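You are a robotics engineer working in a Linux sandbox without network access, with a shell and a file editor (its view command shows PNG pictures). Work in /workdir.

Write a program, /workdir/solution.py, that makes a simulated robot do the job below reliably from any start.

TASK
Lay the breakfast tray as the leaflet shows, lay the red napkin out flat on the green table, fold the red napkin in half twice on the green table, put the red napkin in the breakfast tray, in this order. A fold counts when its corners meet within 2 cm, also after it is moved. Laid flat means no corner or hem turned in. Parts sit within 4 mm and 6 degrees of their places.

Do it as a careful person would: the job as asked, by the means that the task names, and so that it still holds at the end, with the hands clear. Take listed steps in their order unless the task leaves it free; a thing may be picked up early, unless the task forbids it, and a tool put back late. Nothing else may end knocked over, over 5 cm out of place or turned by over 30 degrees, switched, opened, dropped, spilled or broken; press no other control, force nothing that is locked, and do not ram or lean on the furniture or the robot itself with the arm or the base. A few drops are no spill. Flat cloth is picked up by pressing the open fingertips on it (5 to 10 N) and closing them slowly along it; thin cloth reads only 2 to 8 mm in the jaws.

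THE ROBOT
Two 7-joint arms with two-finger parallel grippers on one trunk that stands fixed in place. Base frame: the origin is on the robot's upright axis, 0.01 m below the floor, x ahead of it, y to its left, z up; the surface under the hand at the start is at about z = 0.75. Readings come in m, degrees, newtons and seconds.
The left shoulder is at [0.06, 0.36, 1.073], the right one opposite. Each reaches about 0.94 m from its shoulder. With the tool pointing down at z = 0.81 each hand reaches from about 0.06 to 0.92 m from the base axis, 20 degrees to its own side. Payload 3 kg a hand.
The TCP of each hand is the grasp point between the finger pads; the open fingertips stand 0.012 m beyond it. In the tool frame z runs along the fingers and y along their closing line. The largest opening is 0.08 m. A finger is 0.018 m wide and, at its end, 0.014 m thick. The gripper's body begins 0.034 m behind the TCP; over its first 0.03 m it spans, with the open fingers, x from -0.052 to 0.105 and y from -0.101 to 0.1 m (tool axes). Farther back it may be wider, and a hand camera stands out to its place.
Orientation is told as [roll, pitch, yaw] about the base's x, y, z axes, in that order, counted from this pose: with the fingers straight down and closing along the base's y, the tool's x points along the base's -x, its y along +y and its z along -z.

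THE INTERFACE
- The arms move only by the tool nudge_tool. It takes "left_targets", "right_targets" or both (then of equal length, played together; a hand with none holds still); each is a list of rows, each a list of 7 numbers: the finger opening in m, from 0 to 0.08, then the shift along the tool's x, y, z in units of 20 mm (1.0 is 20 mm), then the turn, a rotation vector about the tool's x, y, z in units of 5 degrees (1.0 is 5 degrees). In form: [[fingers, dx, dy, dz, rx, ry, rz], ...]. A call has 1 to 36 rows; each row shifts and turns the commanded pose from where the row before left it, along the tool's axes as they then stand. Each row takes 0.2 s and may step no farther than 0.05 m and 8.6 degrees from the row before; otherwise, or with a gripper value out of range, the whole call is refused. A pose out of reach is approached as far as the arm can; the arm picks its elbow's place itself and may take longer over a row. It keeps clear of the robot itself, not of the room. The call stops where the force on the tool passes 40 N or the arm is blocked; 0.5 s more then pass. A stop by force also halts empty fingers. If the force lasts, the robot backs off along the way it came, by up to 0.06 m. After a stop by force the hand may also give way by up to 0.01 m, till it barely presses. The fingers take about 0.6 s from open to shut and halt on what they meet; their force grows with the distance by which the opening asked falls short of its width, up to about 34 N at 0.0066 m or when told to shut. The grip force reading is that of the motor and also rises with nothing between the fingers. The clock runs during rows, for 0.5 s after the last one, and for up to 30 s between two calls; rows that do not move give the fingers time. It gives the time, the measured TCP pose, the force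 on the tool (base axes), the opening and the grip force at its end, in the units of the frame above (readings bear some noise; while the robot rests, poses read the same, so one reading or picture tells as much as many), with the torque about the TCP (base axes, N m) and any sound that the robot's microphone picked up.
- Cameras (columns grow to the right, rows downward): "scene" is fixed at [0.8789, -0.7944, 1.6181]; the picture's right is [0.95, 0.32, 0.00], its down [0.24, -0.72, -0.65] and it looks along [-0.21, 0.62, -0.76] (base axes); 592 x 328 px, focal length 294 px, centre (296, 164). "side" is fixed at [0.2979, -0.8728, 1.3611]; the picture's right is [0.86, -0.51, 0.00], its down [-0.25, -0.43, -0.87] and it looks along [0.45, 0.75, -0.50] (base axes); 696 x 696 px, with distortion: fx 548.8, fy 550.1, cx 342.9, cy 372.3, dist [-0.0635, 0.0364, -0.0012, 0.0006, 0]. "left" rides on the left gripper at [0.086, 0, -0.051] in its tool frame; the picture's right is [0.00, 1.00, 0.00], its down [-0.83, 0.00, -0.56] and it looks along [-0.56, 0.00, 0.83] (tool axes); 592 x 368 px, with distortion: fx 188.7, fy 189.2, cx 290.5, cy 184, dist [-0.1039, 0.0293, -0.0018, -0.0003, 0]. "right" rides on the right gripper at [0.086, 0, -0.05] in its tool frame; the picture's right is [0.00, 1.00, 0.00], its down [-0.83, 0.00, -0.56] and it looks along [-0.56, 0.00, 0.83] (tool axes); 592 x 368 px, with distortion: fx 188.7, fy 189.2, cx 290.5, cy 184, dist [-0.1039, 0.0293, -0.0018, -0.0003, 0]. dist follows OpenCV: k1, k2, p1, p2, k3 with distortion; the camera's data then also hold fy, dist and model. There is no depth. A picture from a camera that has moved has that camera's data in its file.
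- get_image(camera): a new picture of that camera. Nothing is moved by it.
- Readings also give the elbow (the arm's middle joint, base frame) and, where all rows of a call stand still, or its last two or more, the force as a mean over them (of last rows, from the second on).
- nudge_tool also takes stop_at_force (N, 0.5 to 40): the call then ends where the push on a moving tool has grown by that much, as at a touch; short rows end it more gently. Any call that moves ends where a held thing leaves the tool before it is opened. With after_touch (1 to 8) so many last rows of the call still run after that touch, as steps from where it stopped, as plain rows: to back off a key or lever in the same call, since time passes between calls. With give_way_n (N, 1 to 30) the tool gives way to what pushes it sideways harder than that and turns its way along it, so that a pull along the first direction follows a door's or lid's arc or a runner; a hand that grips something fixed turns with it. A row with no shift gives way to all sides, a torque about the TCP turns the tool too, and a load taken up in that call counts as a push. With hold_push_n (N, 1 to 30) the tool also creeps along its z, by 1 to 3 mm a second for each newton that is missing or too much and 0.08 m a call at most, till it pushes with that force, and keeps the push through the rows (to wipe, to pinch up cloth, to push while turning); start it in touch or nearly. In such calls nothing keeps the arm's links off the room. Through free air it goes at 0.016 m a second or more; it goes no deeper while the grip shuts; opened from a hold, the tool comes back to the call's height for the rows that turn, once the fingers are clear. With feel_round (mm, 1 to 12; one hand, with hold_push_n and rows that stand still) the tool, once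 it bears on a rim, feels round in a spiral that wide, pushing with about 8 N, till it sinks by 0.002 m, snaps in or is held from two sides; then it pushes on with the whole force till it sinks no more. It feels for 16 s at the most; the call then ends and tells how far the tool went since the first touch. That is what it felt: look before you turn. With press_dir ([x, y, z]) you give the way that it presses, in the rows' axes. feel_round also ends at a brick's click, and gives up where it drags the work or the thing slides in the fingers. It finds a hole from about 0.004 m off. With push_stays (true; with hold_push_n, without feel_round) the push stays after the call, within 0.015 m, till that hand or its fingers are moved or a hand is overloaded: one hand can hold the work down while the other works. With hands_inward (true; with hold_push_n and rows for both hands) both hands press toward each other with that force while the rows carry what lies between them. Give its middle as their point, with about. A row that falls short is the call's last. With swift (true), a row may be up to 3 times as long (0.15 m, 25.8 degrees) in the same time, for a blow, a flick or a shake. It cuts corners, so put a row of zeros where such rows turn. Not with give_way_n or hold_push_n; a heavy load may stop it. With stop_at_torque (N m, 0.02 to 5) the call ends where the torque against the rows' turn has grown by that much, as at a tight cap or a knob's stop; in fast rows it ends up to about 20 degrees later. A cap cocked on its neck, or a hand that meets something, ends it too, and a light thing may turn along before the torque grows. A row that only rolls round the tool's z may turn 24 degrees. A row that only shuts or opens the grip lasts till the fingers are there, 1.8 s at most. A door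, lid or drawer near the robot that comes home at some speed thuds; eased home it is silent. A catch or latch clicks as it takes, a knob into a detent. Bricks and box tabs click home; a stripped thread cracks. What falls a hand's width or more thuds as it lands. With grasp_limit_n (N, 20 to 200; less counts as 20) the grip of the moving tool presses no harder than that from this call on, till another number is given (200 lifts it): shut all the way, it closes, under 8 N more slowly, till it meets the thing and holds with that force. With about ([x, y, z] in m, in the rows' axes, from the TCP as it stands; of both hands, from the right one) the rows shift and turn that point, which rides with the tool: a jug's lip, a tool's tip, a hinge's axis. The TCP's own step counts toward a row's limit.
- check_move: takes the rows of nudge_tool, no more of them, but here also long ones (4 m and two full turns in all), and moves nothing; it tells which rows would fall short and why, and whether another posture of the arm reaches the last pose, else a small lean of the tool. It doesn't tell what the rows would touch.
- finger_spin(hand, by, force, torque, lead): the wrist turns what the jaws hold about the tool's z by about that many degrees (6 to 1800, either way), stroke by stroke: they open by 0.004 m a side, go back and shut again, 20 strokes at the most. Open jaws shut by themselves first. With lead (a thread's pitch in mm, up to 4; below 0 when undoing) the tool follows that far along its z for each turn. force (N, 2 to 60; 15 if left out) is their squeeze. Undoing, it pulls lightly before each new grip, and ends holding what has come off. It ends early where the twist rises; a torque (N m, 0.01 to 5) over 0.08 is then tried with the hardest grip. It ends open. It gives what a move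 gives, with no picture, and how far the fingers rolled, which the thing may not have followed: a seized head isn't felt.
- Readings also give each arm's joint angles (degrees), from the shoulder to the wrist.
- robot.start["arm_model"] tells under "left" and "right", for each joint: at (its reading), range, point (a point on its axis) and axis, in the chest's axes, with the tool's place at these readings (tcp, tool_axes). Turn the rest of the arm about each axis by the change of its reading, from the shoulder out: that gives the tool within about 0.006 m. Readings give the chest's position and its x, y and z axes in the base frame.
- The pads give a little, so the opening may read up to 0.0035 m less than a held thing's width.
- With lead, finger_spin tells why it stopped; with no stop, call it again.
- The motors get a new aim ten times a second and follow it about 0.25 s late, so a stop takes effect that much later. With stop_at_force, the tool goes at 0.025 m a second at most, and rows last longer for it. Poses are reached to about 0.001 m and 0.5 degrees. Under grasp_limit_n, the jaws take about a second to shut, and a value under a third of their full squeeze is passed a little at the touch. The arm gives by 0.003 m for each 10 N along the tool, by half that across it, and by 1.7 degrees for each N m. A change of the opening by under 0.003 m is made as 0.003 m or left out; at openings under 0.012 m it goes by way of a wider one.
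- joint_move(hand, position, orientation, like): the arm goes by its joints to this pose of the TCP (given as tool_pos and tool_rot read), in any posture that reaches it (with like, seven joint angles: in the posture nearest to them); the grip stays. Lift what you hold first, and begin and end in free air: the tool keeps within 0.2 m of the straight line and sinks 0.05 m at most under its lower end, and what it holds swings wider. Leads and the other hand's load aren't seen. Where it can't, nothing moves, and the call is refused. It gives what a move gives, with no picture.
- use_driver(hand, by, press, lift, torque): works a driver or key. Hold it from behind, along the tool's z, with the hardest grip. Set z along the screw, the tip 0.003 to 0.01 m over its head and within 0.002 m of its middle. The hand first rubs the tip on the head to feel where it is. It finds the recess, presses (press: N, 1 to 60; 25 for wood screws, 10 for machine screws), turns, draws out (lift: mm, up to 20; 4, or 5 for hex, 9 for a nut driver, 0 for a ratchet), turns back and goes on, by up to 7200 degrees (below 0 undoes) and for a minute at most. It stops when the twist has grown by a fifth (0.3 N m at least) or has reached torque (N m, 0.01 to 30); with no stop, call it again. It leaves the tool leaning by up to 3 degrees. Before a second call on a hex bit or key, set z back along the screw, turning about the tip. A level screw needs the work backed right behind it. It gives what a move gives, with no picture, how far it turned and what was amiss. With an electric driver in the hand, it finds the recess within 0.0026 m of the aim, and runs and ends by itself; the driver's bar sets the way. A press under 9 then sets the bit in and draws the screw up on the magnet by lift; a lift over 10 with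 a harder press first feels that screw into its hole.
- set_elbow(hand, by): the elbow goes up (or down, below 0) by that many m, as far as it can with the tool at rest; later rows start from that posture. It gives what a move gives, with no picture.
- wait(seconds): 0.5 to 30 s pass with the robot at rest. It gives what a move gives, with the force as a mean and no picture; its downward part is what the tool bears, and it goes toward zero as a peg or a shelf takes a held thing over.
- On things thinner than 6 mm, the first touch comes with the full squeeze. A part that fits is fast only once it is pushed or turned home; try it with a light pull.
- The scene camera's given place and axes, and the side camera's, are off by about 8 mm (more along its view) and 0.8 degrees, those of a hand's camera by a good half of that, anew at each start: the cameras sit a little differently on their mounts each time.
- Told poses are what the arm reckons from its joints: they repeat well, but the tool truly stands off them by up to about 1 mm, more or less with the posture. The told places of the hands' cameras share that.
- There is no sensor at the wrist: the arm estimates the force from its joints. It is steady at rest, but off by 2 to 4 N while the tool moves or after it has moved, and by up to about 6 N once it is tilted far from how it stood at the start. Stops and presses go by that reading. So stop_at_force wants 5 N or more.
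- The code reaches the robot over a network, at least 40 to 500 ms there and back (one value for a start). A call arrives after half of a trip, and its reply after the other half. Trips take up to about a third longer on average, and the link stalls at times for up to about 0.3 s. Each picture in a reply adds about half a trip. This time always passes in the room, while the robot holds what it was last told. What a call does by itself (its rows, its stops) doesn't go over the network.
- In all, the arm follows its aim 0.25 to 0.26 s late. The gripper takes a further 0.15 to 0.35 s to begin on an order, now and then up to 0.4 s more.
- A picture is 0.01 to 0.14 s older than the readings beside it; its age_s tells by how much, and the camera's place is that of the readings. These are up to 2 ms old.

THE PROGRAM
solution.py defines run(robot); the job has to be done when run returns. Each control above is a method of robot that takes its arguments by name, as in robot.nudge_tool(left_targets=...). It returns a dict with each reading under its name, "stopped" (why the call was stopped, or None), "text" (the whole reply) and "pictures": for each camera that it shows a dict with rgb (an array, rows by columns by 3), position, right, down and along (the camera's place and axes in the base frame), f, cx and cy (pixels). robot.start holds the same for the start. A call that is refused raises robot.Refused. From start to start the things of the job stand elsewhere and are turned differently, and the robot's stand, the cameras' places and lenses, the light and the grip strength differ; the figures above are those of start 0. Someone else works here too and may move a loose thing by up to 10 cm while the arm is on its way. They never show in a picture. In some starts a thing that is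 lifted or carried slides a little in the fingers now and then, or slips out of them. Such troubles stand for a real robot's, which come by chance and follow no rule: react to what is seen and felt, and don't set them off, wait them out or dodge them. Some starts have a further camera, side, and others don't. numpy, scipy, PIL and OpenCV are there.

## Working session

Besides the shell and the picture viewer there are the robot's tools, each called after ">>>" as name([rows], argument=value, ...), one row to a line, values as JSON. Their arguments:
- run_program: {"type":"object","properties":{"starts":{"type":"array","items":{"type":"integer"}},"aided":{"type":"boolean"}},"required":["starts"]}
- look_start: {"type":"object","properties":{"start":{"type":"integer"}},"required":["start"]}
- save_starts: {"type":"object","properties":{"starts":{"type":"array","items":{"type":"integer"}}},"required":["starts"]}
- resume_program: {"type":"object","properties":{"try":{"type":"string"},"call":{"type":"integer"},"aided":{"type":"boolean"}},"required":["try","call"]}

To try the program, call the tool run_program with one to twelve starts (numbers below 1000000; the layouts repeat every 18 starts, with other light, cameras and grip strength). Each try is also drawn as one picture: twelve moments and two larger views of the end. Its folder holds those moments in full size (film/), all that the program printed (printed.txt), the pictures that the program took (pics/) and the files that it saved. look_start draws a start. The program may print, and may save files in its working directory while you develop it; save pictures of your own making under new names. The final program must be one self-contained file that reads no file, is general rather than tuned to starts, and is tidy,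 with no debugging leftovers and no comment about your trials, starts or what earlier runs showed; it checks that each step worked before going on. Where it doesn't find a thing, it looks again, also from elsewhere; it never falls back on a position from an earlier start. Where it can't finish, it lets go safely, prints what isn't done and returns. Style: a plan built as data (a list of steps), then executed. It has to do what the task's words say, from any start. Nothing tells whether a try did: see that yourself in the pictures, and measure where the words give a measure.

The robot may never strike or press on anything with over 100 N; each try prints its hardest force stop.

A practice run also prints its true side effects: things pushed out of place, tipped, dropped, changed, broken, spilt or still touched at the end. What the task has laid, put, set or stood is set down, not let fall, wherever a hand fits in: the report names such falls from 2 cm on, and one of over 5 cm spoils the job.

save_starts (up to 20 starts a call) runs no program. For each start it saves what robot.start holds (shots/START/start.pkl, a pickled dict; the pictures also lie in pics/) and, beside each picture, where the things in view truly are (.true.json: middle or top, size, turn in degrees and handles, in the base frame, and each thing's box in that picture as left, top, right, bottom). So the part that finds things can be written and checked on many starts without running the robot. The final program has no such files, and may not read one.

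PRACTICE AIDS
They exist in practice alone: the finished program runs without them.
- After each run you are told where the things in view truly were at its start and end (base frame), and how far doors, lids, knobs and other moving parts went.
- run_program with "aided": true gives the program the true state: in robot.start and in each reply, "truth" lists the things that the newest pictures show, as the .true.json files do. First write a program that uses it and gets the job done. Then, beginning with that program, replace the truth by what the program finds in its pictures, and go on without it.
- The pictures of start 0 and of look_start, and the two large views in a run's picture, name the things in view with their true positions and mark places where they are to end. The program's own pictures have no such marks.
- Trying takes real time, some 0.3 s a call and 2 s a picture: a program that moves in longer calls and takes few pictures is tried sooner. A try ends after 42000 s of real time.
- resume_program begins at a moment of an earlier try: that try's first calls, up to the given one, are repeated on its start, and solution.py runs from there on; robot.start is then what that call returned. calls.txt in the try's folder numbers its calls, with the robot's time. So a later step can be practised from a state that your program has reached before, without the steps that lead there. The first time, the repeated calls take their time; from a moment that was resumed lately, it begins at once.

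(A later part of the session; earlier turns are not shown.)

View /workdir/pics/m_scene.png

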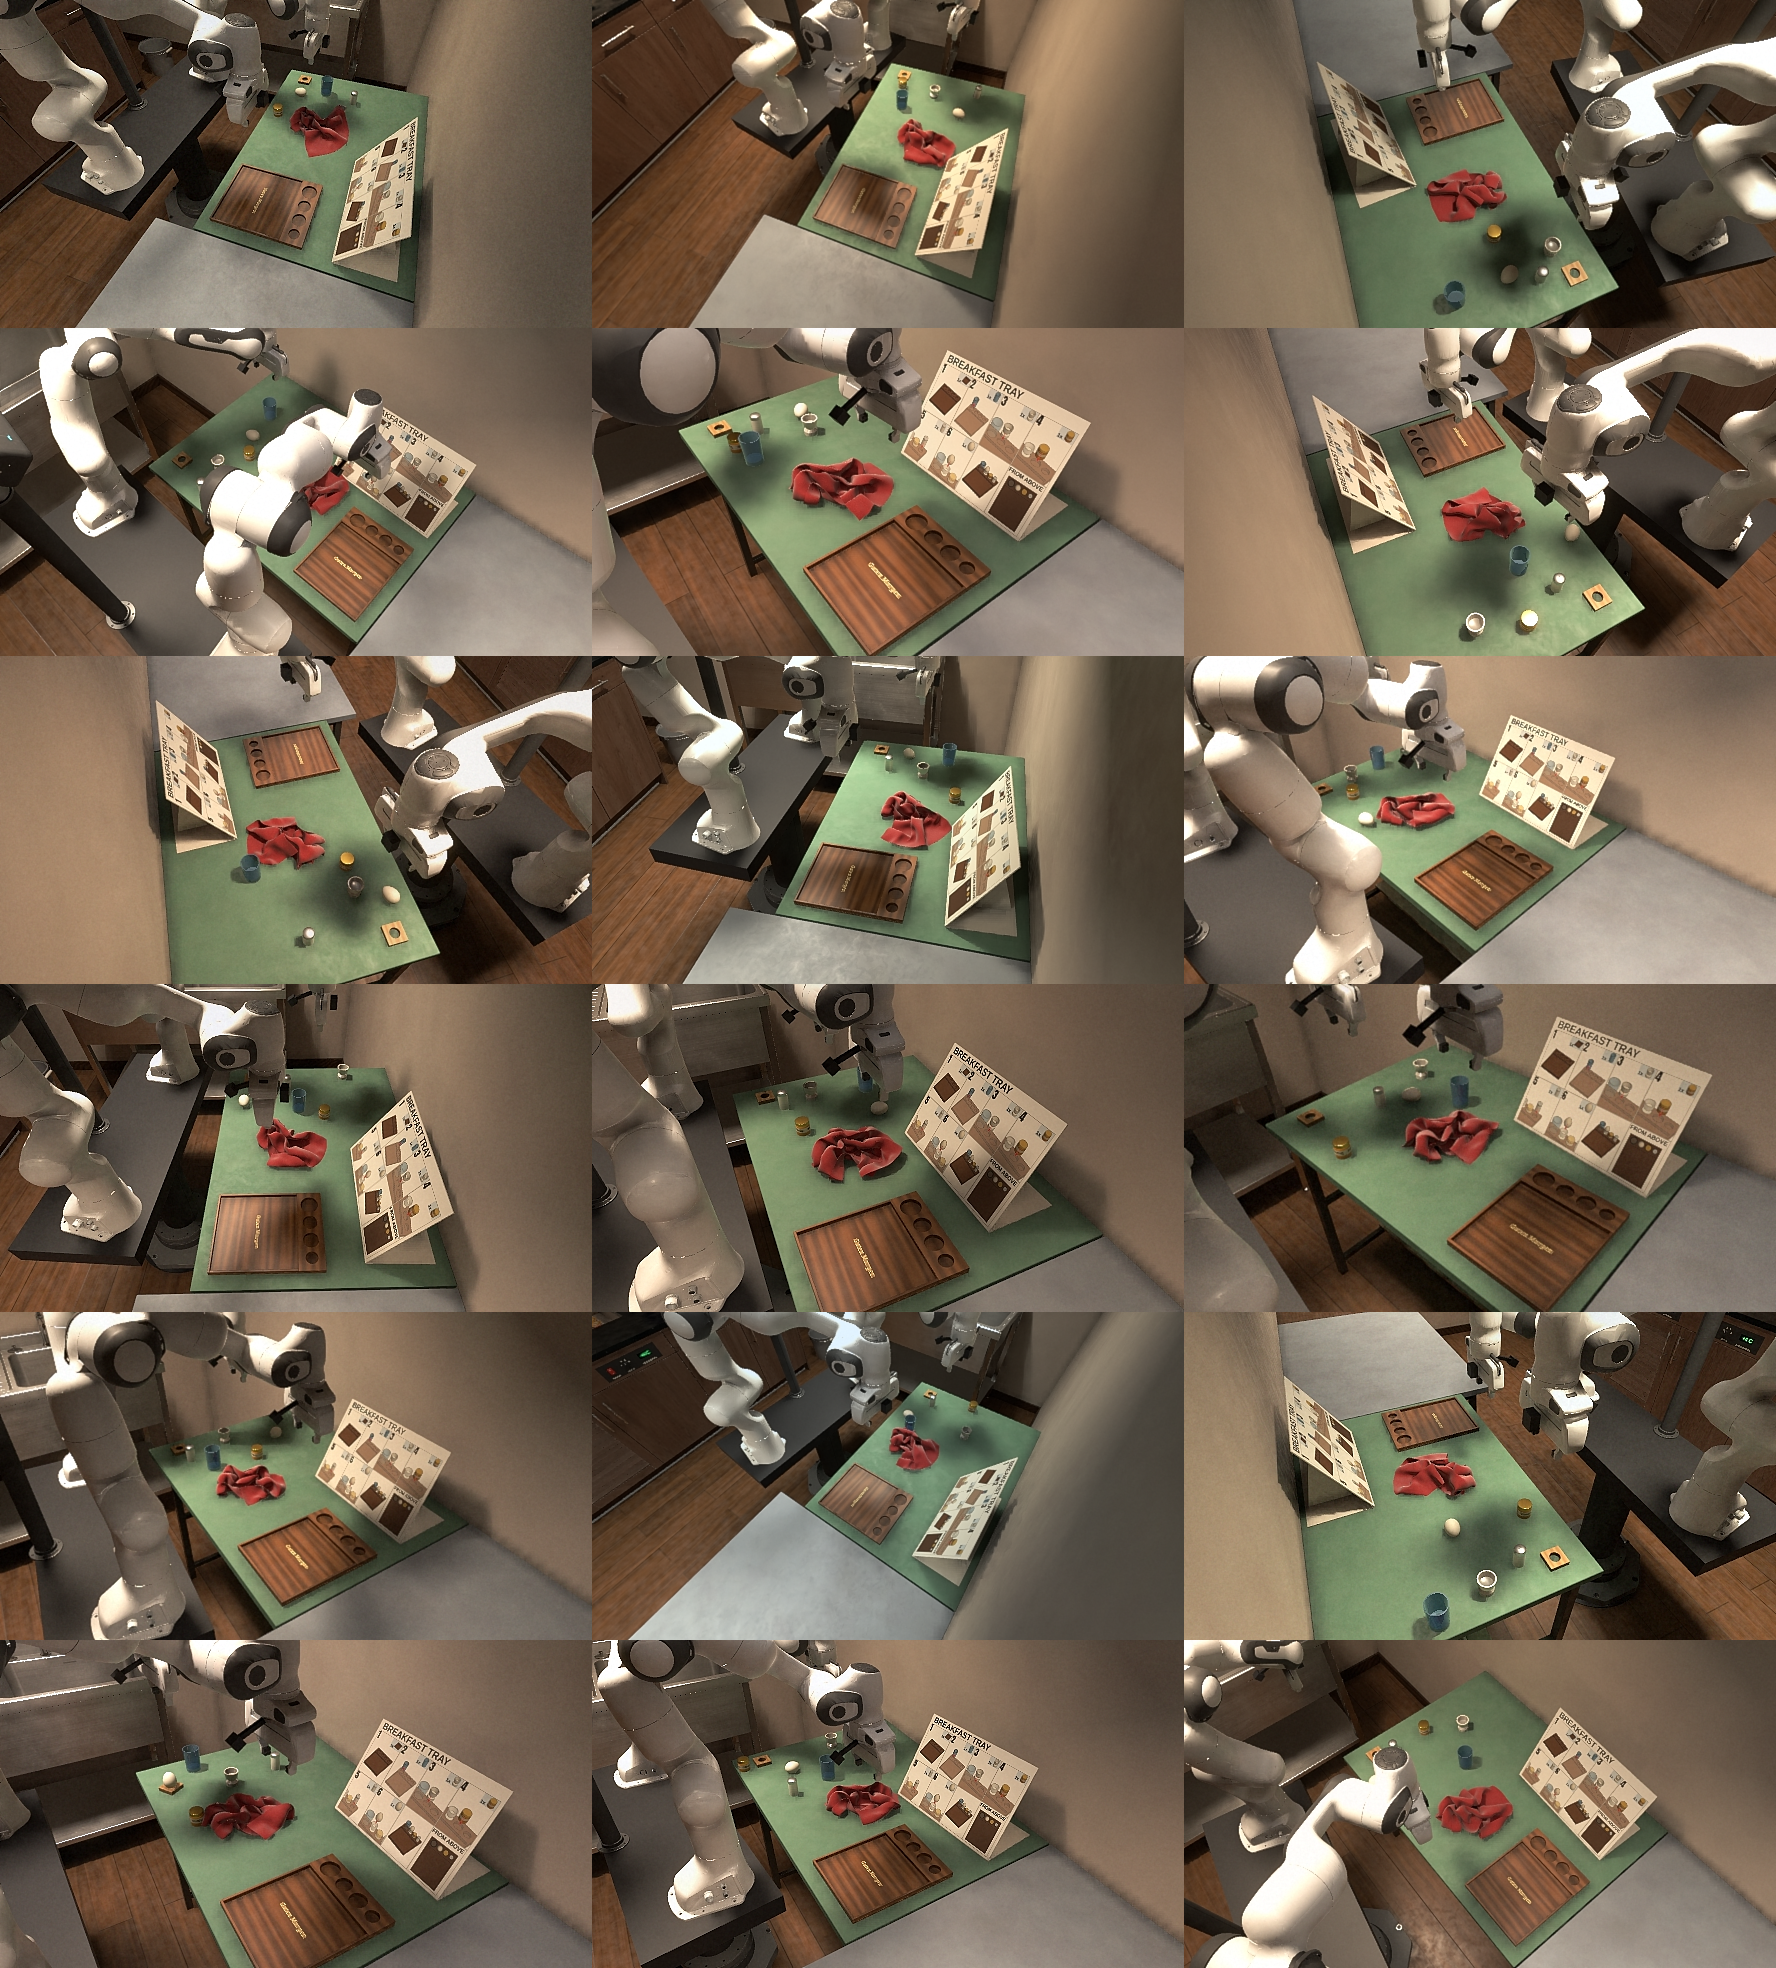

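View /workdir/pics/m_side0.png

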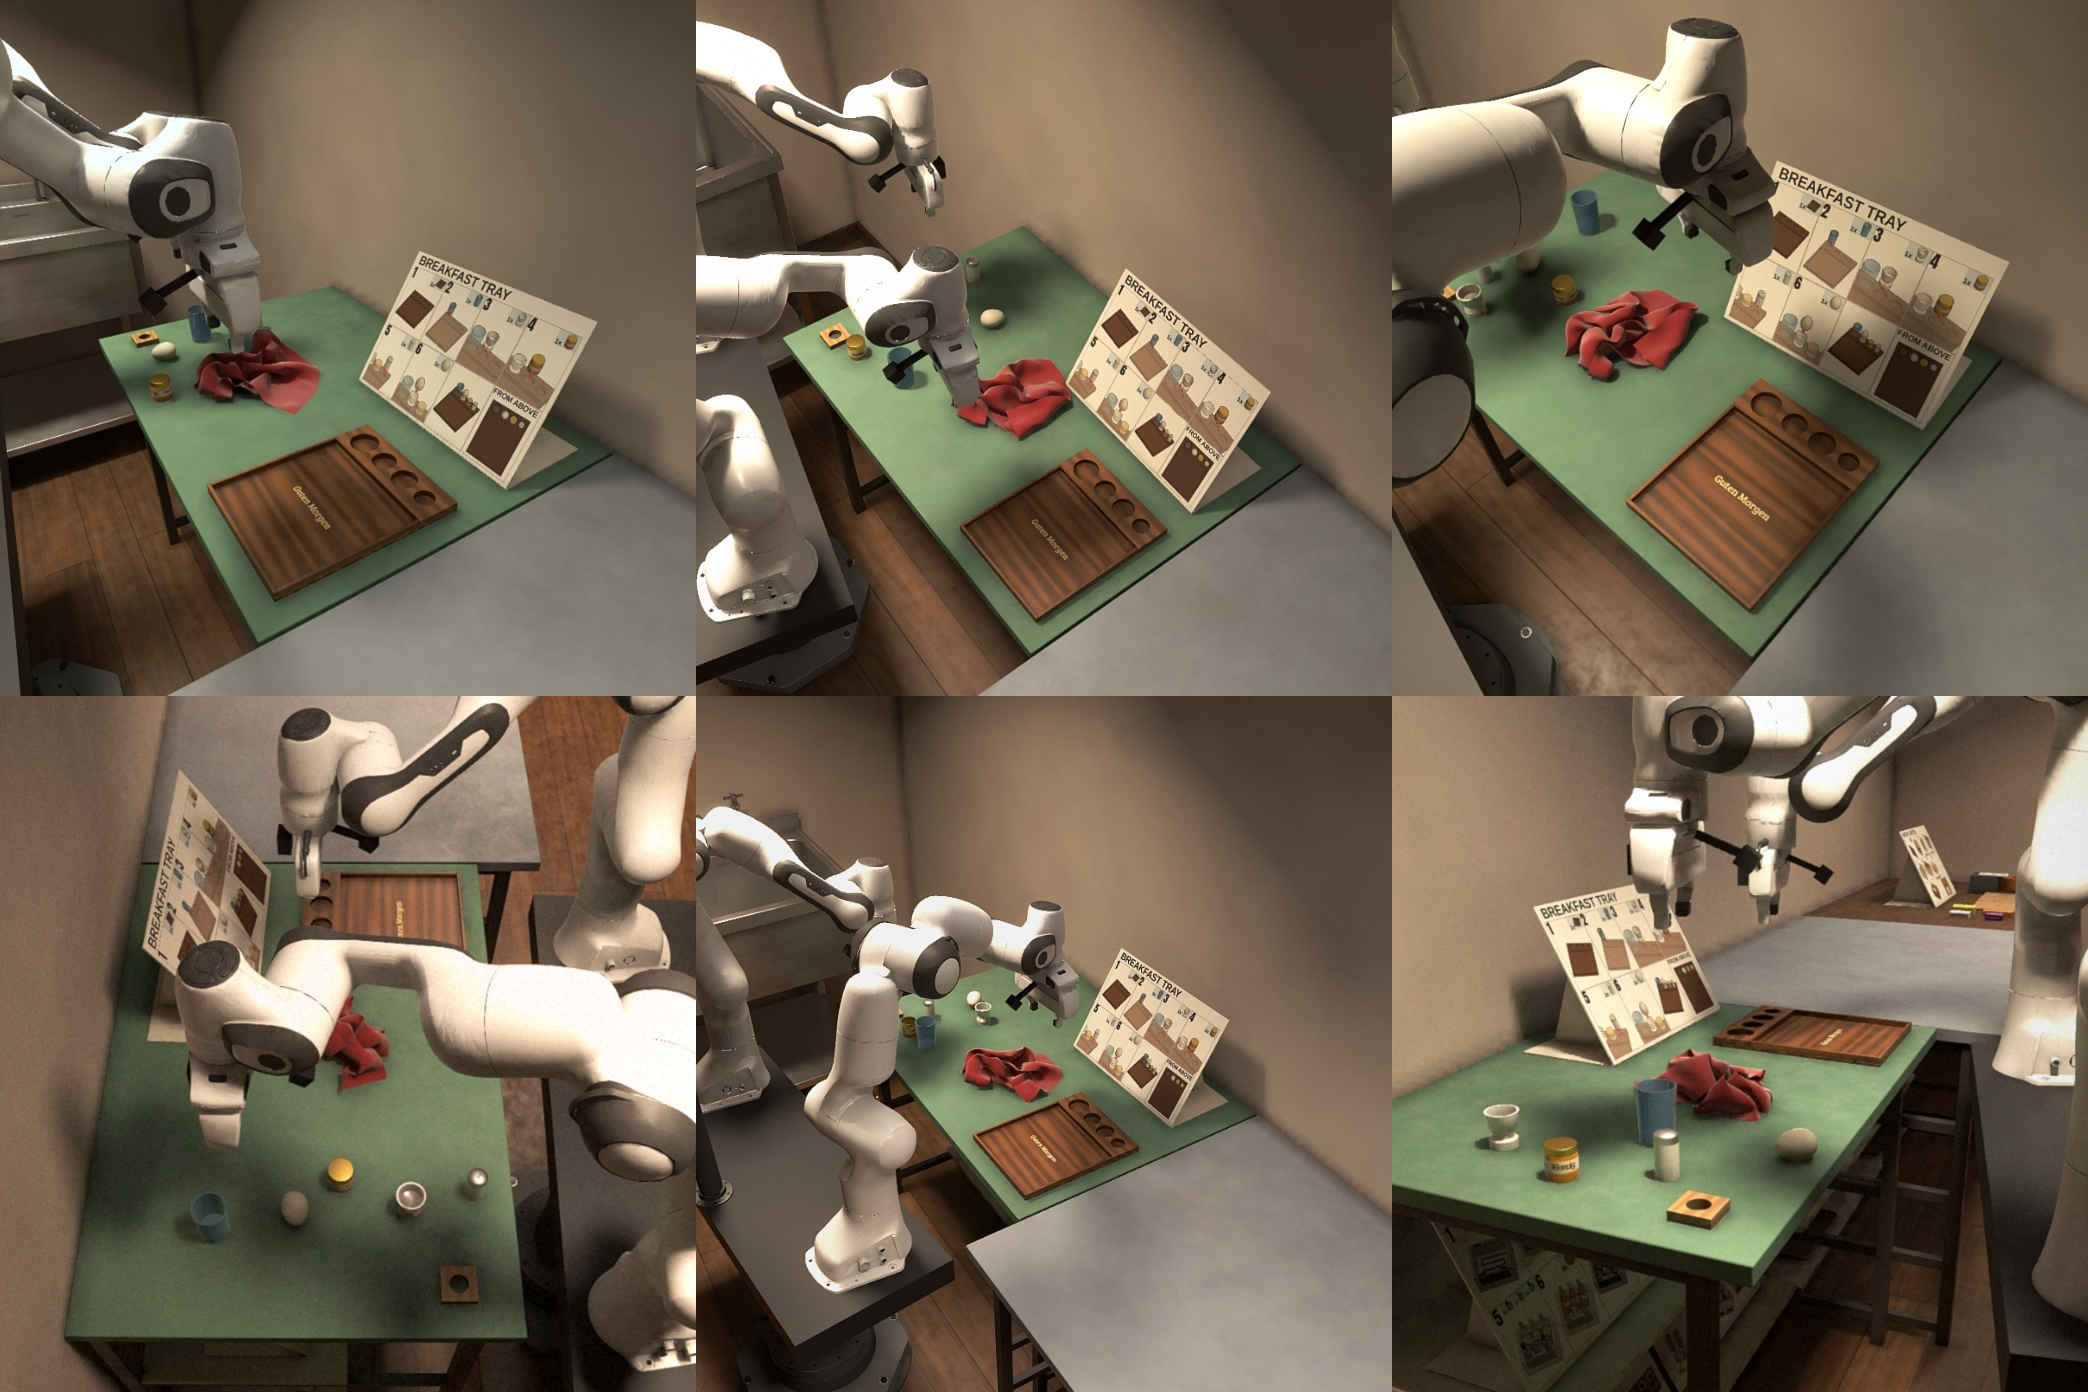

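```bash
cd /workdir && cat > /workdir/t_list.py <<'E'
import json,sys,glob,numpy as np
def things(s):
    out={}
    for f in glob.glob(f'shots/{s}/pics/*.true.json'):
        for t in json.load(open(f))['things']:
            n=t['name']+('_top' if 'top' in t else '')
            out[n]=t
    return out
if __name__=='__main__':
  for s in range(20):
    T=things(s)
    tb=T['green table_top']; a=np.radians(tb['yaw']+90); R=np.array([[np.cos(a),np.sin(a)],[-np.sin(a),np.cos(a)]]); c=np.array(tb['top'][:2])
    f=lambda n:'%5.2f,%5.2f'%tuple(R@(np.array(T[n]['centre'][:2])-c)) if n in T else '-'
    print(s,tb['top'],tb['yaw']+90,'tray',f('breakfast tray'),T['breakfast tray']['yaw']-tb['yaw'],'leaf',f('breakfast tray leaflet'),'rest',f('egg rest'),'nap',f('red napkin'),'G',f('blue juice glass'),'C',f('white egg cup'),'H',f('small honey jar'),'S',f('salt shaker'),'E',f('white egg'),T['white egg']['tilt'],T['white egg']['yaw'], set(T)-set(things(2)))
E
python3 t_list.py
python3 - <<'E'
from PIL import Image
import pickle,numpy as np
d=pickle.load(open(f'/workdir/shots/2/start.pkl','rb'))
im=Image.fromarray(d['pictures']['side']['rgb']).crop((320,150,630,440)).resize((1240,1160),Image.LANCZOS)
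im.save('/workdir/pics/leaf.png')
for s in range(20):
    d=pickle.load(open(f'/workdir/shots/{s}/start.pkl','rb'))
    p=d['pictures']
    print(s,d['left_tool_pos'],d['right_tool_pos'],d['left_tool_rot'],p['left']['f'],p['right']['f'],p['left']['rgb'].shape,p['left'].get('dist'),p['scene']['f'],p['scene'].get('dist'),np.round(p['left']['position']-d['left_tool_pos'],3),p['left']['along'])
E
```

```text
0 [0.765, 0.029, 0.75] 1.0 tray -0.15,-0.33 0.0 leaf - rest -0.25, 0.41 nap -0.11, 0.09 G -0.12, 0.35 C -0.02, 0.20 H -0.29, 0.13 S  0.01, 0.32 E -0.23, 0.29 92 -96.0 set()
1 [0.661, -0.168, 0.743] 12.0 tray -0.15,-0.32 0.0 leaf - rest -0.25, 0.41 nap -0.05, 0.02 G -0.19, 0.20 C -0.07, 0.32 H -0.23, 0.33 S  0.13, 0.39 E  0.07, 0.23 92 84.0 set()
2 [0.727, 0.054, 0.739] 10.0 tray -0.15,-0.32 0.0 leaf  0.19,-0.25 rest -0.25, 0.41 nap -0.08, 0.05 G  0.09, 0.35 C -0.22, 0.32 H -0.08, 0.22 S -0.15, 0.38 E -0.07, 0.35 92 120.0 set()
3 [0.6, -0.063, 0.745] 3.0 tray -0.15,-0.32 0.0 leaf  0.18,-0.25 rest - nap -0.05,-0.05 G  0.13, 0.32 C -0.18, 0.28 H -0.07, 0.23 S -0.28, 0.25 E  0.01, 0.29 92 -167.0 set()
4 [0.744, -0.025, 0.732] -6.0 tray -0.15,-0.33 0.0 leaf  0.22,-0.21 rest -0.25, 0.41 nap -0.11,-0.01 G -0.23, 0.21 C -0.04, 0.24 H -0.24, 0.29 S -0.16, 0.33 E -0.02, 0.33 92 -45.0 set()
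5 [0.666, -0.147, 0.747] -11.0 tray -0.15,-0.32 0.0 leaf  0.20,-0.23 rest -0.25, 0.41 nap -0.11, 0.05 G -0.11, 0.24 C  0.08, 0.34 H -0.05, 0.39 S -0.17, 0.33 E -0.30, 0.22 92 116.0 set()
6 [0.704, -0.141, 0.736] -10.0 tray -0.15,-0.33 0.0 leaf - rest -0.25, 0.41 nap -0.05, 0.05 G  0.09, 0.13 C -0.19, 0.26 H -0.20, 0.17 S -0.02, 0.36 E -0.28, 0.30 92 14.0 set()
7 [0.658, -0.129, 0.749] 2.0 tray -0.15,-0.33 0.0 leaf - rest -0.25, 0.41 nap -0.05,-0.01 G  0.04, 0.37 C -0.05, 0.26 H  0.09, 0.13 S -0.19, 0.28 E -0.13, 0.38 92 46.0 set()
8 [0.648, -0.122, 0.744] -5.0 tray -0.15,-0.32 0.0 leaf  0.22,-0.23 rest -0.25, 0.41 nap -0.11, 0.07 G  0.00, 0.41 C -0.13, 0.40 H -0.19, 0.29 S  0.10, 0.37 E -0.25, 0.12 92 4.0 set()
9 [0.649, -0.058, 0.733] 4.0 tray -0.15,-0.33 0.0 leaf  0.22,-0.22 rest -0.25, 0.41 nap -0.11, 0.02 G -0.05, 0.21 C  0.14, 0.42 H  0.05, 0.17 S -0.10, 0.35 E -0.27, 0.24 92 11.0 set()
10 [0.563, -0.142, 0.738] -1.0 tray -0.15,-0.32 0.0 leaf  0.19,-0.17 rest -0.25, 0.41 nap -0.09, 0.01 G  0.08, 0.33 C -0.10, 0.35 H -0.18, 0.18 S -0.20, 0.34 E  0.07, 0.17 92 80.0 set()
11 [0.728, -0.083, 0.745] 6.0 tray -0.15,-0.33 0.0 leaf - rest -0.25, 0.41 nap -0.06, 0.05 G  0.09, 0.14 C  0.12, 0.35 H -0.28, 0.20 S -0.08, 0.31 E  0.01, 0.27 92 -123.0 set()
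12 [0.615, -0.044, 0.736] 4.0 tray -0.15,-0.32 0.0 leaf  0.19,-0.23 rest -0.25, 0.41 nap -0.14, 0.06 G -0.18, 0.23 C -0.07, 0.38 H -0.02, 0.20 S -0.24, 0.33 E  0.12, 0.30 92 -61.0 set()
13 [0.722, 0.068, 0.743] 5.0 tray -0.15,-0.32 0.0 leaf - rest -0.25, 0.41 nap -0.15, 0.03 G -0.21, 0.12 C  0.04, 0.24 H -0.01, 0.44 S -0.20, 0.35 E -0.26, 0.20 92 108.0 set()
14 [0.777, -0.071, 0.734] 2.0 tray -0.15,-0.32 0.0 leaf - rest -0.25, 0.41 nap -0.08,-0.01 G  0.08, 0.44 C -0.05, 0.42 H -0.25, 0.24 S -0.16, 0.38 E -0.04, 0.21 92 -180.0 set()
15 [0.765, -0.103, 0.732] -6.0 tray -0.15,-0.33 0.0 leaf  0.24,-0.23 rest -0.27, 0.33 nap -0.12, 0.05 G -0.17, 0.41 C -0.09, 0.26 H -0.25, 0.12 S  0.08, 0.27 E -0.27, 0.33 0 -64.0 set()
16 [0.607, -0.263, 0.743] -5.0 tray -0.15,-0.33 0.0 leaf  0.20,-0.23 rest -0.25, 0.41 nap -0.06,-0.02 G -0.08, 0.18 C  0.03, 0.38 H -0.32, 0.40 S -0.22, 0.15 E -0.17, 0.29 92 99.0 set()
0 [0.5941, 0.2739, 0.9949] [0.5252, -0.1644, 1.0201] [0.1, 0.1, 0.0] 188.7 188.7 (368, 592, 3) [-0.1039  0.0293 -0.0018 -0.0003  0.    ] 293.6 None [-0.087 -0.001  0.05 ] [ 0.5605  0.0013 -0.8282]
1 [0.5743, 0.1673, 1.0776] [0.436, -0.3373, 1.063] [0.0, 0.0, 0.0] 188.7 188.7 (368, 592, 3) [-0.1039  0.0293 -0.0018 -0.0003  0.    ] 281.9 None [-0.087 -0.     0.05 ] [ 5.624e-01 -1.000e-04 -8.268e-01]
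2 [0.4516, 0.3362, 1.0556] [0.6889, -0.1207, 1.0763] [0.0, 0.0, 0.0] 188.7 188.7 (368, 592, 3) [-0.1039  0.0293 -0.0018 -0.0003  0.    ] 368.2 None [-0.087 -0.001  0.05 ] [ 5.614e-01 -6.000e-04 -8.275e-01]
3 [0.6601, 0.1965, 1.0615] [0.5888, -0.264, 1.022] [0.0, 0.0, 0.1] 188.7 188.7 (368, 592, 3) [-0.1039  0.0293 -0.0018 -0.0003  0.    ] 450.6 None [-0.087 -0.001  0.05 ] [ 0.5617 -0.0016 -0.8273]
4 [0.4648, 0.2699, 0.9965] [0.6453, -0.185, 1.0011] [0.0, 0.0, 0.0] 188.7 188.7 (368, 592, 3) [-0.1039  0.0293 -0.0018 -0.0003  0.    ] 450.6 None [-0.087 -0.001  0.05 ] [ 5.628e-01 -1.000e-04 -8.266e-01]
5 [0.5696, 0.1454, 1.0711] [0.5303, -0.3249, 1.0016] [0.0, -0.1, 0.1] 188.7 188.7 (368, 592, 3) [-0.1039  0.0293 -0.0018 -0.0003  0.    ] 385.7 None [-0.087 -0.001  0.05 ] [ 5.629e-01  2.000e-04 -8.265e-01]
6 [0.5076, 0.1968, 1.0174] [0.4989, -0.3607, 1.0875] [0.0, 0.0, -0.1] 188.7 188.7 (368, 592, 3) [-0.1039  0.0293 -0.0018 -0.0003  0.    ] 372.1 None [-0.087  0.     0.05 ] [ 0.5631 -0.001  -0.8263]
7 [0.5766, 0.2113, 1.0511] [0.4315, -0.2801, 1.0881] [0.0, 0.0, 0.0] 188.7 188.7 (368, 592, 3) [-0.1039  0.0293 -0.0018 -0.0003  0.    ] 435.7 None [-0.087 -0.     0.05 ] [ 5.619e-01 -4.000e-04 -8.272e-01]
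8 [0.6509, 0.2257, 1.0592] [0.4591, -0.264, 1.0355] [0.0, 0.0, 0.0] 188.7 188.7 (368, 592, 3) [-0.1039  0.0293 -0.0018 -0.0003  0.    ] 450.6 None [-0.087 -0.     0.05 ] [ 0.5619 -0.     -0.8272]
9 [0.6504, 0.2243, 1.0695] [0.523, -0.2032, 1.0341] [0.0, 0.0, 0.0] 188.7 188.7 (368, 592, 3) [-0.1039  0.0293 -0.0018 -0.0003  0.    ] 340.6 None [-0.087 -0.     0.05 ] [ 5.621e-01 -2.000e-04 -8.271e-01]
10 [0.5068, 0.1311, 0.9966] [0.4963, -0.2551, 1.0364] [-0.1, 0.0, 0.0] 188.7 188.7 (368, 592, 3) [-0.1039  0.0293 -0.0018 -0.0003  0.    ] 419.0 None [-0.087 -0.     0.05 ] [ 0.5623 -0.0009 -0.8269]
11 [0.5337, 0.1729, 1.0432] [0.5756, -0.2189, 1.0988] [0.0, 0.1, 0.0] 188.7 188.7 (368, 592, 3) [-0.1039  0.0293 -0.0018 -0.0003  0.    ] 450.6 None [-0.087 -0.     0.05 ] [ 0.5616 -0.0011 -0.8274]
12 [0.6021, 0.3398, 1.0008] [0.5532, -0.26, 1.0615] [0.0, 0.0, 0.1] 188.7 188.7 (368, 592, 3) [-0.1039  0.0293 -0.0018 -0.0003  0.    ] 450.6 None [-0.087 -0.001  0.05 ] [ 5.639e-01  2.000e-04 -8.258e-01]
13 [0.5914, 0.3391, 1.071] [0.5415, -0.1081, 1.0839] [0.0, 0.0, 0.0] 188.7 188.7 (368, 592, 3) [-0.1039  0.0293 -0.0018 -0.0003  0.    ] 259.4 None [-0.087 -0.     0.05 ] [ 5.612e-01 -1.000e-04 -8.277e-01]
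14 [0.5412, 0.2507, 1.0795] [0.5016, -0.1708, 0.9834] [0.0, 0.0, 0.0] 188.7 188.7 (368, 592, 3) [-0.1039  0.0293 -0.0018 -0.0003  0.    ] 368.9 None [-0.087 -0.     0.05 ] [ 0.5644 -0.001  -0.8255]
15 [0.5274, 0.1521, 1.0867] [0.6141, -0.2648, 1.0663] [0.0, 0.0, 0.0] 188.7 188.7 (368, 592, 3) [-0.1039  0.0293 -0.0018 -0.0003  0.    ] 404.7 None [-0.087 -0.     0.05 ] [ 0.5631  0.0015 -0.8264]
16 [0.6192, 0.0208, 1.0294] [0.4768, -0.4445, 1.0028] [0.0, 0.0, 0.0] 188.7 188.7 (368, 592, 3) [-0.1039  0.0293 -0.0018 -0.0003  0.    ] 450.6 None [-0.087 -0.     0.05 ] [ 0.5623 -0.0011 -0.8269]
17 [0.3079, 0.6988, 0.994] [0.4069, -0.0532, 1.0909] [0.0, 0.0, 0.0] 188.7 188.7 (368, 592, 3) [-0.1039  0.0293 -0.0018 -0.0003  0.    ] 450.6 None [-0.087 -0.001  0.05 ] [ 5.629e-01 -7.000e-04 -8.266e-01]
18 [0.5903, 0.3523, 1.0269] [0.5981, -0.142, 0.9857] [0.0, 0.0, 0.0] 188.7 188.7 (368, 592, 3) [-0.1039  0.0293 -0.0018 -0.0003  0.    ] 450.6 None [-0.087 -0.     0.05 ] [ 5.626e-01  5.000e-04 -8.268e-01]
19 [0.5697, 0.1304, 1.0106] [0.4346, -0.2855, 1.0656] [0.0, 0.0, 0.0] 188.7 188.7 (368, 592, 3) [-0.1039  0.0293 -0.0018 -0.0003  0.    ] 400.1 None [-0.087 -0.     0.05 ] [ 0.5616 -0.     -0.8274]Traceback (most recent call last):
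  File "/workdir/t_list.py", line 14, in <module>
    print(s,tb['top'],tb['yaw']+90,'tray',f('breakfast tray'),T['breakfast tray']['yaw']-tb['yaw'],'leaf',f('breakfast tray leaflet'),'rest',f('egg rest'),'nap',f('red napkin'),'G',f('blue juice glass'),'C',f('white egg cup'),'H',f('small honey jar'),'S',f('salt shaker'),'E',f('white egg'),T['white egg']['tilt'],T['white egg']['yaw'], set(T)-set(things(2)))
                                                              ~^^^^^^^^^^^^^^^^^^
KeyError: 'breakfast tray'
```

View /workdir/pics/leaf.png

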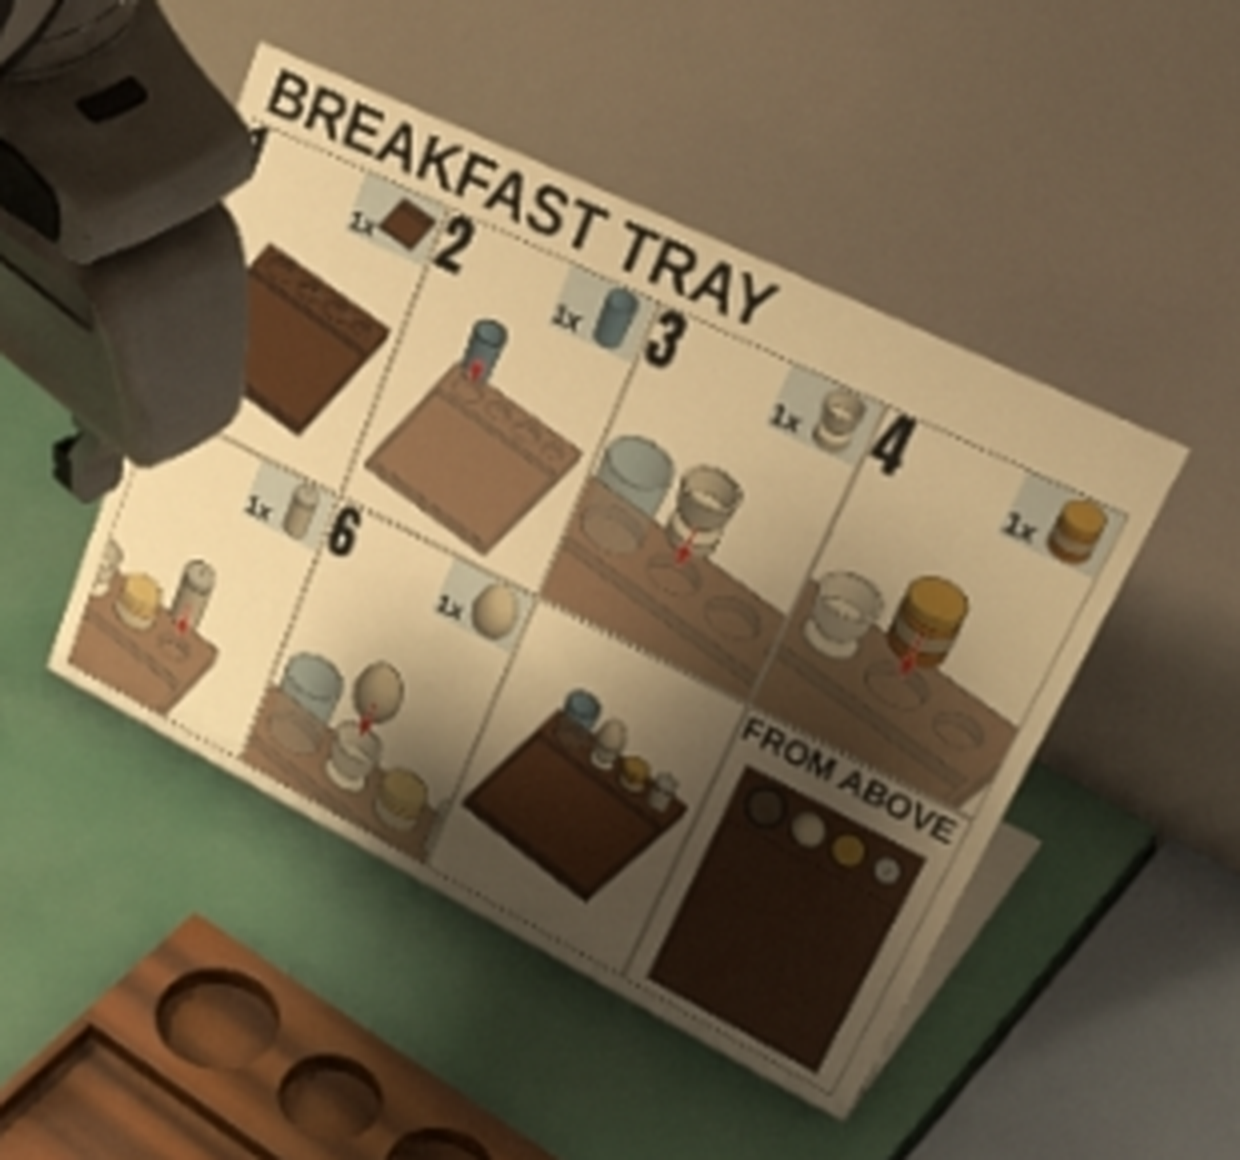

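>>> look_start(start=17)

```text
time_s: 0.0
left_tool_pos: [0.3079, 0.6988, 0.994]
left_tool_rot: [0.0, 0.0, 0.0]
left_force: [0.0, 0.0, 0.0]
left_moment: [0.0, 0.0, 0.0]
left_finger_gap: 0.08
left_gripper_force: 0.1
left_joint angles: [-54.8, -15.9, 1.0, 148.4, 0.4, 47.5, -54.1]
left_elbow: [0.0571, 0.3531, 1.4]
right_tool_pos: [0.4069, -0.0532, 1.0909]
right_tool_rot: [0.0, -0.1, 0.2]
right_force: [0.0, 0.0, 0.0]
right_moment: [0.0, 0.0, 0.0]
right_finger_gap: 0.08
right_gripper_force: 0.0
right_joint angles: [32.1, -15.6, 8.9, 132.5, 2.6, 62.8, 39.3]
right_elbow: [0.048, -0.3532, 1.3991]
chest position: [-0.0001, -0.0002, 1.073]
chest axes: [[1.0, 0.0, 0.0], [0.0, 1.0, 0.0], [0.0, 0.0, 1.0]]
pictures: runs/002_start17/pics/000_scene.png, runs/002_start17/pics/000_right.png, runs/002_start17/pics/000_left.png, runs/002_start17/pics/000_side.png
```

```bash
cd /workdir && python3 - <<'E'
from t_list import things
for s in (15,17,18,19):
    print(s)
    for k,t in things(s).items(): print('  ',{a:b for a,b in t.items() if a not in ('box','size','corners')})
E
```

```text
15
   {'name': 'blue juice glass', 'centre': [0.639, 0.323, 0.773], 'yaw': -174.0, 'tilt': 0, 'foot_top_z': [0.732, 0.814]}
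   {'name': 'white egg cup', 'centre': [0.704, 0.16, 0.758], 'yaw': -148.0, 'tilt': 0, 'foot_top_z': [0.732, 0.784]}
   {'name': 'small honey jar', 'centre': [0.525, 0.039, 0.755], 'yaw': -19.0, 'tilt': 0, 'foot_top_z': [0.732, 0.778]}
   {'name': 'salt shaker', 'centre': [0.877, 0.16, 0.764], 'yaw': 178.0, 'tilt': 0, 'foot_top_z': [0.732, 0.796]}
   {'name': 'white egg', 'centre': [0.528, 0.249, 0.768], 'yaw': -64.0, 'tilt': 0, 'foot_top_z': [0.74, 0.797]}
   {'name': 'red napkin', 'centre': [0.647, -0.036, 0.754], 'top_z': 0.801, 'own_corners': [[0.616, 0.055, 0.733], [0.547, -0.042, 0.739], [0.621, -0.082, 0.758], [0.754, 0.003, 0.733]], 'lies_open': 0.26}
   {'name': 'green table', 'top': [0.765, -0.103, 0.732], 'yaw': -96.0}
   {'name': 'breakfast tray', 'top': [0.55, -0.408, 0.738], 'yaw': -96.0}
   {'name': 'egg rest', 'centre': [0.528, 0.249, 0.739], 'yaw': -64.0, 'tilt': 0, 'foot_top_z': [0.732, 0.746]}
   {'name': 'breakfast tray', 'centre': [0.584, -0.412, 0.741], 'yaw': -96.0, 'tilt': 0, 'foot_top_z': [0.732, 0.75]}
   {'name': 'breakfast tray leaflet', 'centre': [0.975, -0.359, 0.865], 'yaw': -95.0, 'tilt': 0, 'foot_top_z': [0.732, 0.998]}
17
   {'name': 'blue juice glass', 'centre': [0.72, 0.231, 0.786], 'yaw': -173.0, 'tilt': 0, 'foot_top_z': [0.745, 0.827]}
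   {'name': 'white egg cup', 'centre': [0.794, 0.383, 0.771], 'yaw': -89.0, 'tilt': 0, 'foot_top_z': [0.745, 0.797]}
   {'name': 'small honey jar', 'centre': [0.659, 0.448, 0.768], 'yaw': 91.0, 'tilt': 0, 'foot_top_z': [0.745, 0.791]}
   {'name': 'salt shaker', 'centre': [0.518, 0.419, 0.777], 'yaw': 147.0, 'tilt': 0, 'foot_top_z': [0.745, 0.809]}
   {'name': 'white egg', 'centre': [0.399, 0.325, 0.765], 'yaw': 119.0, 'tilt': 92, 'foot_top_z': [0.744, 0.786]}
   {'name': 'red napkin', 'centre': [0.627, 0.045, 0.765], 'top_z': 0.814, 'own_corners': [[0.566, 0.141, 0.746], [0.538, 0.019, 0.753], [0.616, -0.046, 0.793], [0.687, 0.071, 0.746]], 'lies_open': 0.29}
   {'name': 'green table', 'top': [0.757, 0.069, 0.745], 'yaw': -81.0}
   {'name': 'breakfast tray', 'top': [0.623, -0.28, 0.751], 'yaw': -81.0}
   {'name': 'egg rest', 'centre': [0.448, 0.437, 0.752], 'yaw': -81.0, 'tilt': 0, 'foot_top_z': [0.745, 0.759]}
18
   {'name': 'blue juice glass', 'centre': [0.636, 0.372, 0.776], 'yaw': 84.0, 'tilt': 0, 'foot_top_z': [0.735, 0.817]}
   {'name': 'white egg cup', 'centre': [0.741, 0.224, 0.761], 'yaw': 115.0, 'tilt': 0, 'foot_top_z': [0.735, 0.787]}
   {'name': 'small honey jar', 'centre': [0.476, 0.151, 0.758], 'yaw': 161.0, 'tilt': 0, 'foot_top_z': [0.735, 0.781]}
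   {'name': 'salt shaker', 'centre': [0.774, 0.345, 0.767], 'yaw': -172.0, 'tilt': 0, 'foot_top_z': [0.735, 0.799]}
   {'name': 'white egg', 'centre': [0.527, 0.315, 0.755], 'yaw': -96.0, 'tilt': 92, 'foot_top_z': [0.734, 0.776]}
   {'name': 'red napkin', 'centre': [0.654, 0.116, 0.756], 'top_z': 0.804, 'own_corners': [[0.615, 0.212, 0.736], [0.565, 0.089, 0.74], [0.684, -0.049, 0.736], [0.732, 0.235, 0.792]], 'lies_open': 0.33}
   {'name': 'green table', 'top': [0.765, 0.029, 0.735], 'yaw': -89.0}
   {'name': 'breakfast tray', 'top': [0.586, -0.299, 0.741], 'yaw': -89.0}
   {'name': 'breakfast tray', 'centre': [0.62, -0.299, 0.744], 'yaw': -89.0, 'tilt': 0, 'foot_top_z': [0.735, 0.753]}
   {'name': 'egg rest', 'centre': [0.509, 0.435, 0.742], 'yaw': -89.0, 'tilt': 0, 'foot_top_z': [0.735, 0.749]}
   {'name': 'breakfast tray leaflet', 'centre': [0.965, -0.214, 0.868], 'yaw': -88.0, 'tilt': 0, 'foot_top_z': [0.735, 1.0]}
19
   {'name': 'blue juice glass', 'centre': [0.432, -0.012, 0.781], 'yaw': -88.0, 'tilt': 0, 'foot_top_z': [0.74, 0.822]}
   {'name': 'white egg cup', 'centre': [0.528, 0.131, 0.766], 'yaw': -163.0, 'tilt': 0, 'foot_top_z': [0.74, 0.792]}
   {'name': 'small honey jar', 'centre': [0.364, 0.11, 0.763], 'yaw': -6.0, 'tilt': 0, 'foot_top_z': [0.74, 0.786]}
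   {'name': 'salt shaker', 'centre': [0.704, 0.238, 0.772], 'yaw': -78.0, 'tilt': 0, 'foot_top_z': [0.74, 0.804]}
   {'name': 'white egg', 'centre': [0.684, 0.071, 0.76], 'yaw': 84.0, 'tilt': 92, 'foot_top_z': [0.739, 0.78]}
   {'name': 'red napkin', 'centre': [0.61, -0.161, 0.76], 'top_z': 0.809, 'own_corners': [[0.535, -0.102, 0.741], [0.519, -0.187, 0.744], [0.594, -0.206, 0.765], [0.702, -0.129, 0.74]], 'lies_open': 0.27}
   {'name': 'green table', 'top': [0.661, -0.168, 0.74], 'yaw': -78.0}
   {'name': 'breakfast tray', 'top': [0.546, -0.524, 0.746], 'yaw': -78.0}
   {'name': 'egg rest', 'centre': [0.333, 0.183, 0.747], 'yaw': -78.0, 'tilt': 0, 'foot_top_z': [0.74, 0.754]}
   {'name': 'breakfast tray', 'centre': [0.579, -0.517, 0.749], 'yaw': -78.0, 'tilt': 0, 'foot_top_z': [0.74, 0.758]}
```

```bash
cd /workdir && python3 - <<'E'
from PIL import Image
M=Image.new('RGB',(1288,700))
M.paste(Image.open('runs/002_start17/pics/000_side.png'),(0,0))
M.paste(Image.open('runs/002_start17/pics/000_scene.png'),(696,0))
M.paste(Image.open('runs/002_start17/pics/000_right.png'),(696,330))
M.save('pics/a.png')
E
```

```text
(no output)
```

View /workdir/pics/a.png

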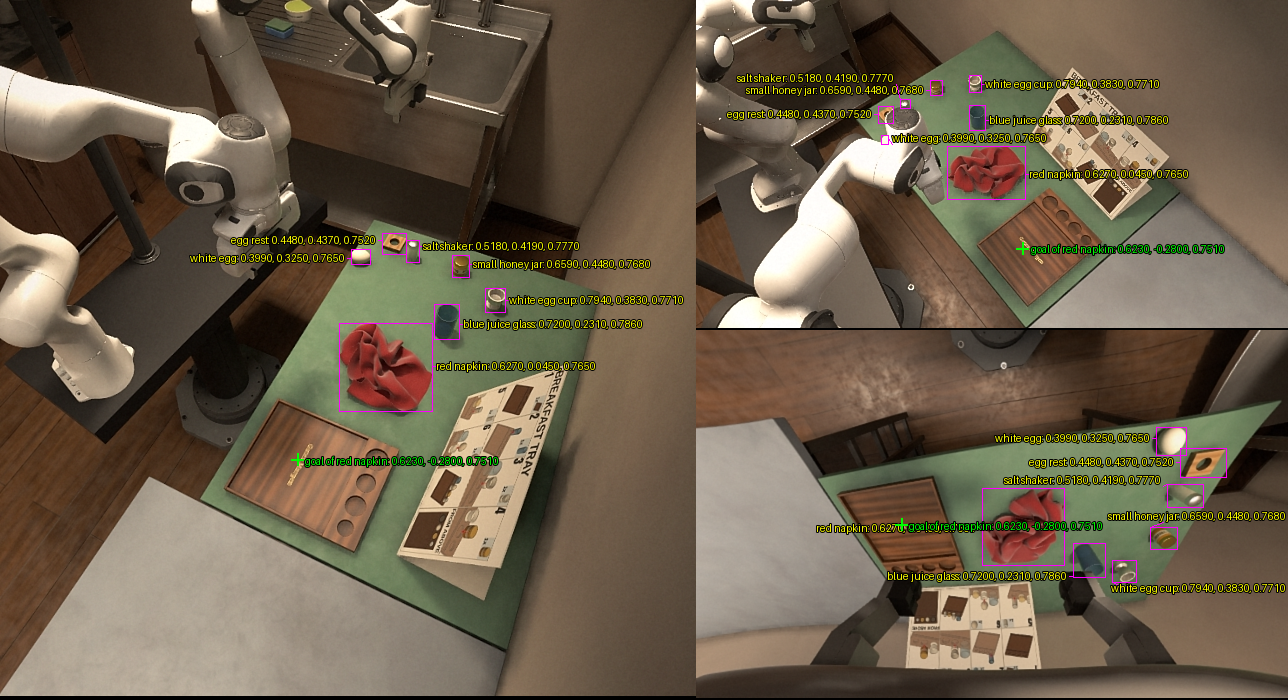

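```bash
mkdir -p /workdir/dev && cd /workdir && cat > dev/base0.py <<'E'
import time, pickle
import numpy as np, cv2
from scipy.spatial.transform import Rotation as Rot
R0 = np.diag([-1.0, 1.0, -1.0])
def orient(roll=0, pitch=0, yaw=0):
    return Rot.from_euler('xyz', [roll, pitch, yaw], degrees=True).as_matrix() @ R0
class Rig:
    def __init__(s, robot):
        s.r = robot; s.last = robot.start; s.n = 0
        s.gap = {h: robot.start[h + '_finger_gap'] for h in ('left', 'right')}
        for h in s.gap:
            if s.gap[h] < 0.015: s.gap[h] = 0.0
            s.gap[h] = min(s.gap[h], 0.08)
    def pose(s, h):
        return np.array(s.last[h + '_tool_pos']), orient(*s.last[h + '_tool_rot'])
    def rows(s, h, way, step, n_list):
        p, R = s.pose(h); out = []
        for (q, Q), n in zip(way, n_list):
            q = np.array(q, float); Q = R if Q is None else Q
            rv = Rot.from_matrix(R.T @ Q).as_rotvec() / n; d = (q - p) / n
            for i in range(n):
                out.append([s.gap[h], *(R.T @ d / 0.02), *(np.degrees(rv) / 5)])
                R = R @ Rot.from_rotvec(rv).as_matrix()
            p = q
        return out
    def go(s, step=0.04, turn=8, **kw):
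        ways = {h: kw.pop(h) for h in ('left', 'right') if h in kw}
        ns = None
        for h, way in ways.items():
            p, R = s.pose(h); l = []
            for q, Q in way:
                Q = R if Q is None else Q
                l.append(int(max(1, np.ceil(np.linalg.norm(np.array(q) - p) / step), np.ceil(np.degrees(Rot.from_matrix(R.T @ Q).magnitude()) / turn))))
                p, R = np.array(q), Q
            ns = l if ns is None else [max(a, b) for a, b in zip(ns, l)]
        rows = {h: s.rows(h, w, step, ns) for h, w in ways.items()}
        for i in range(0, sum(ns), 36):
            s.last = s.r.nudge_tool(**{h + '_targets': [[float(x) for x in r] for r in rr[i:i + 36]] for h, rr in rows.items()}, **kw)
            if s.last['stopped']:
                print('stopped', s.last['stopped']); break
        return s.last
    def grip(s, h, gaps, **kw):
        s.gap[h] = float(gaps[-1])
        s.last = s.r.nudge_tool(**{h + '_targets': [[float(g), 0, 0, 0, 0, 0, 0] for g in gaps]}, **kw)
        return s.last
    def snap(s, cam, tag=''):
        r = s.r.get_image(camera=cam); s.n += 1
        d = dict(r['pictures'][cam]); d['truth'] = r.get('truth'); d['read'] = {k: v for k, v in s.last.items() if k not in ('pictures', 'truth', 'text')}; d['cam'] = cam
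        pickle.dump(d, open(f'snap_{s.n:03d}_{cam}{tag}.pkl', 'wb'))
        return r
    def show(s, h, tag=''):
        L = s.last
        print(tag, 't', L['time_s'], h, L[h + '_tool_pos'], L[h + '_tool_rot'], 'F', L[h + '_force'], 'gap', L[h + '_finger_gap'], L[h + '_gripper_force'], L['stopped'])
def thing(reply, name, key=None):
    tr = reply['truth']
    tr = tr['things'] if isinstance(tr, dict) else tr
    for t in tr:
        if t['name'] == name and (key is None or key in t): return t
E
cat > dev/e1.py <<'E'
def run(robot):
    import os
    g = Rig(robot)
    print(type(robot.start['truth']))
    nap = np.array(thing(robot.start, 'red napkin')['centre']); tray = np.array(thing(robot.start, 'breakfast tray', 'top')['top'])
    z0 = thing(robot.start, 'green table')['top'][2]
    t = time.time()
    r = g.go(right=[(tray + [0.10, 0, 0.12], orient(0, 20, 0))], left=[([0.55, 0.35, 0.95], orient(0, 10, 0))])
    print(time.time() - t, r.keys(), r['pictures'].keys()); print(r['text'])
    t = time.time(); r = g.snap('right'); print(time.time() - t, r.keys(), r['text'])
    g.snap('left')
    g.go(right=[(tray + [0.15, 0, 0.06], orient(0, 0, 0))]); g.snap('right'); g.show('right')
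    g.go(right=[(tray + [-0.05, 0, 0.15], orient(0, -30, 0))]); g.snap('right'); g.show('right')
    g.go(right=[(tray + [0.05, 0, 0.15], orient(0, 30, 0))]); g.snap('right'); g.show('right')
    g.go(right=[(nap + [0.03, 0, 0.17], orient(0, 30, 0))], left=[([0.45, 0.45, 1.0], orient(0, 0, 0))]); g.snap('right'); g.show('right')
    t = time.time(); r = robot.check_move(right_targets=[[0.08, -20, 0, 0, 0, 0, 0]]); print(time.time() - t, r)
    t = time.time(); r = robot.wait(seconds=5); print('wait5', time.time() - t)
    p = tray + [-0.08, 0.19, 0.03]
    g.go(right=[(p + [0, 0, 0.1], orient()), (p, None)]); g.show('right')
    t = time.time()
    r = g.go(right=[(p - [0, 0, 0.04], None)], step=0.002, stop_at_force=6); print(r['text'], time.time() - t, z0)
    g.grip('right', [0.08] * 3); g.show('right')
    g.grip('right', [0.08] * 3); g.show('right')
    g.go(right=[(p, None)]); g.show('right', str(p))
E
cat dev/base0.py dev/e1.py > solution.py
```

```text
(no output)
```

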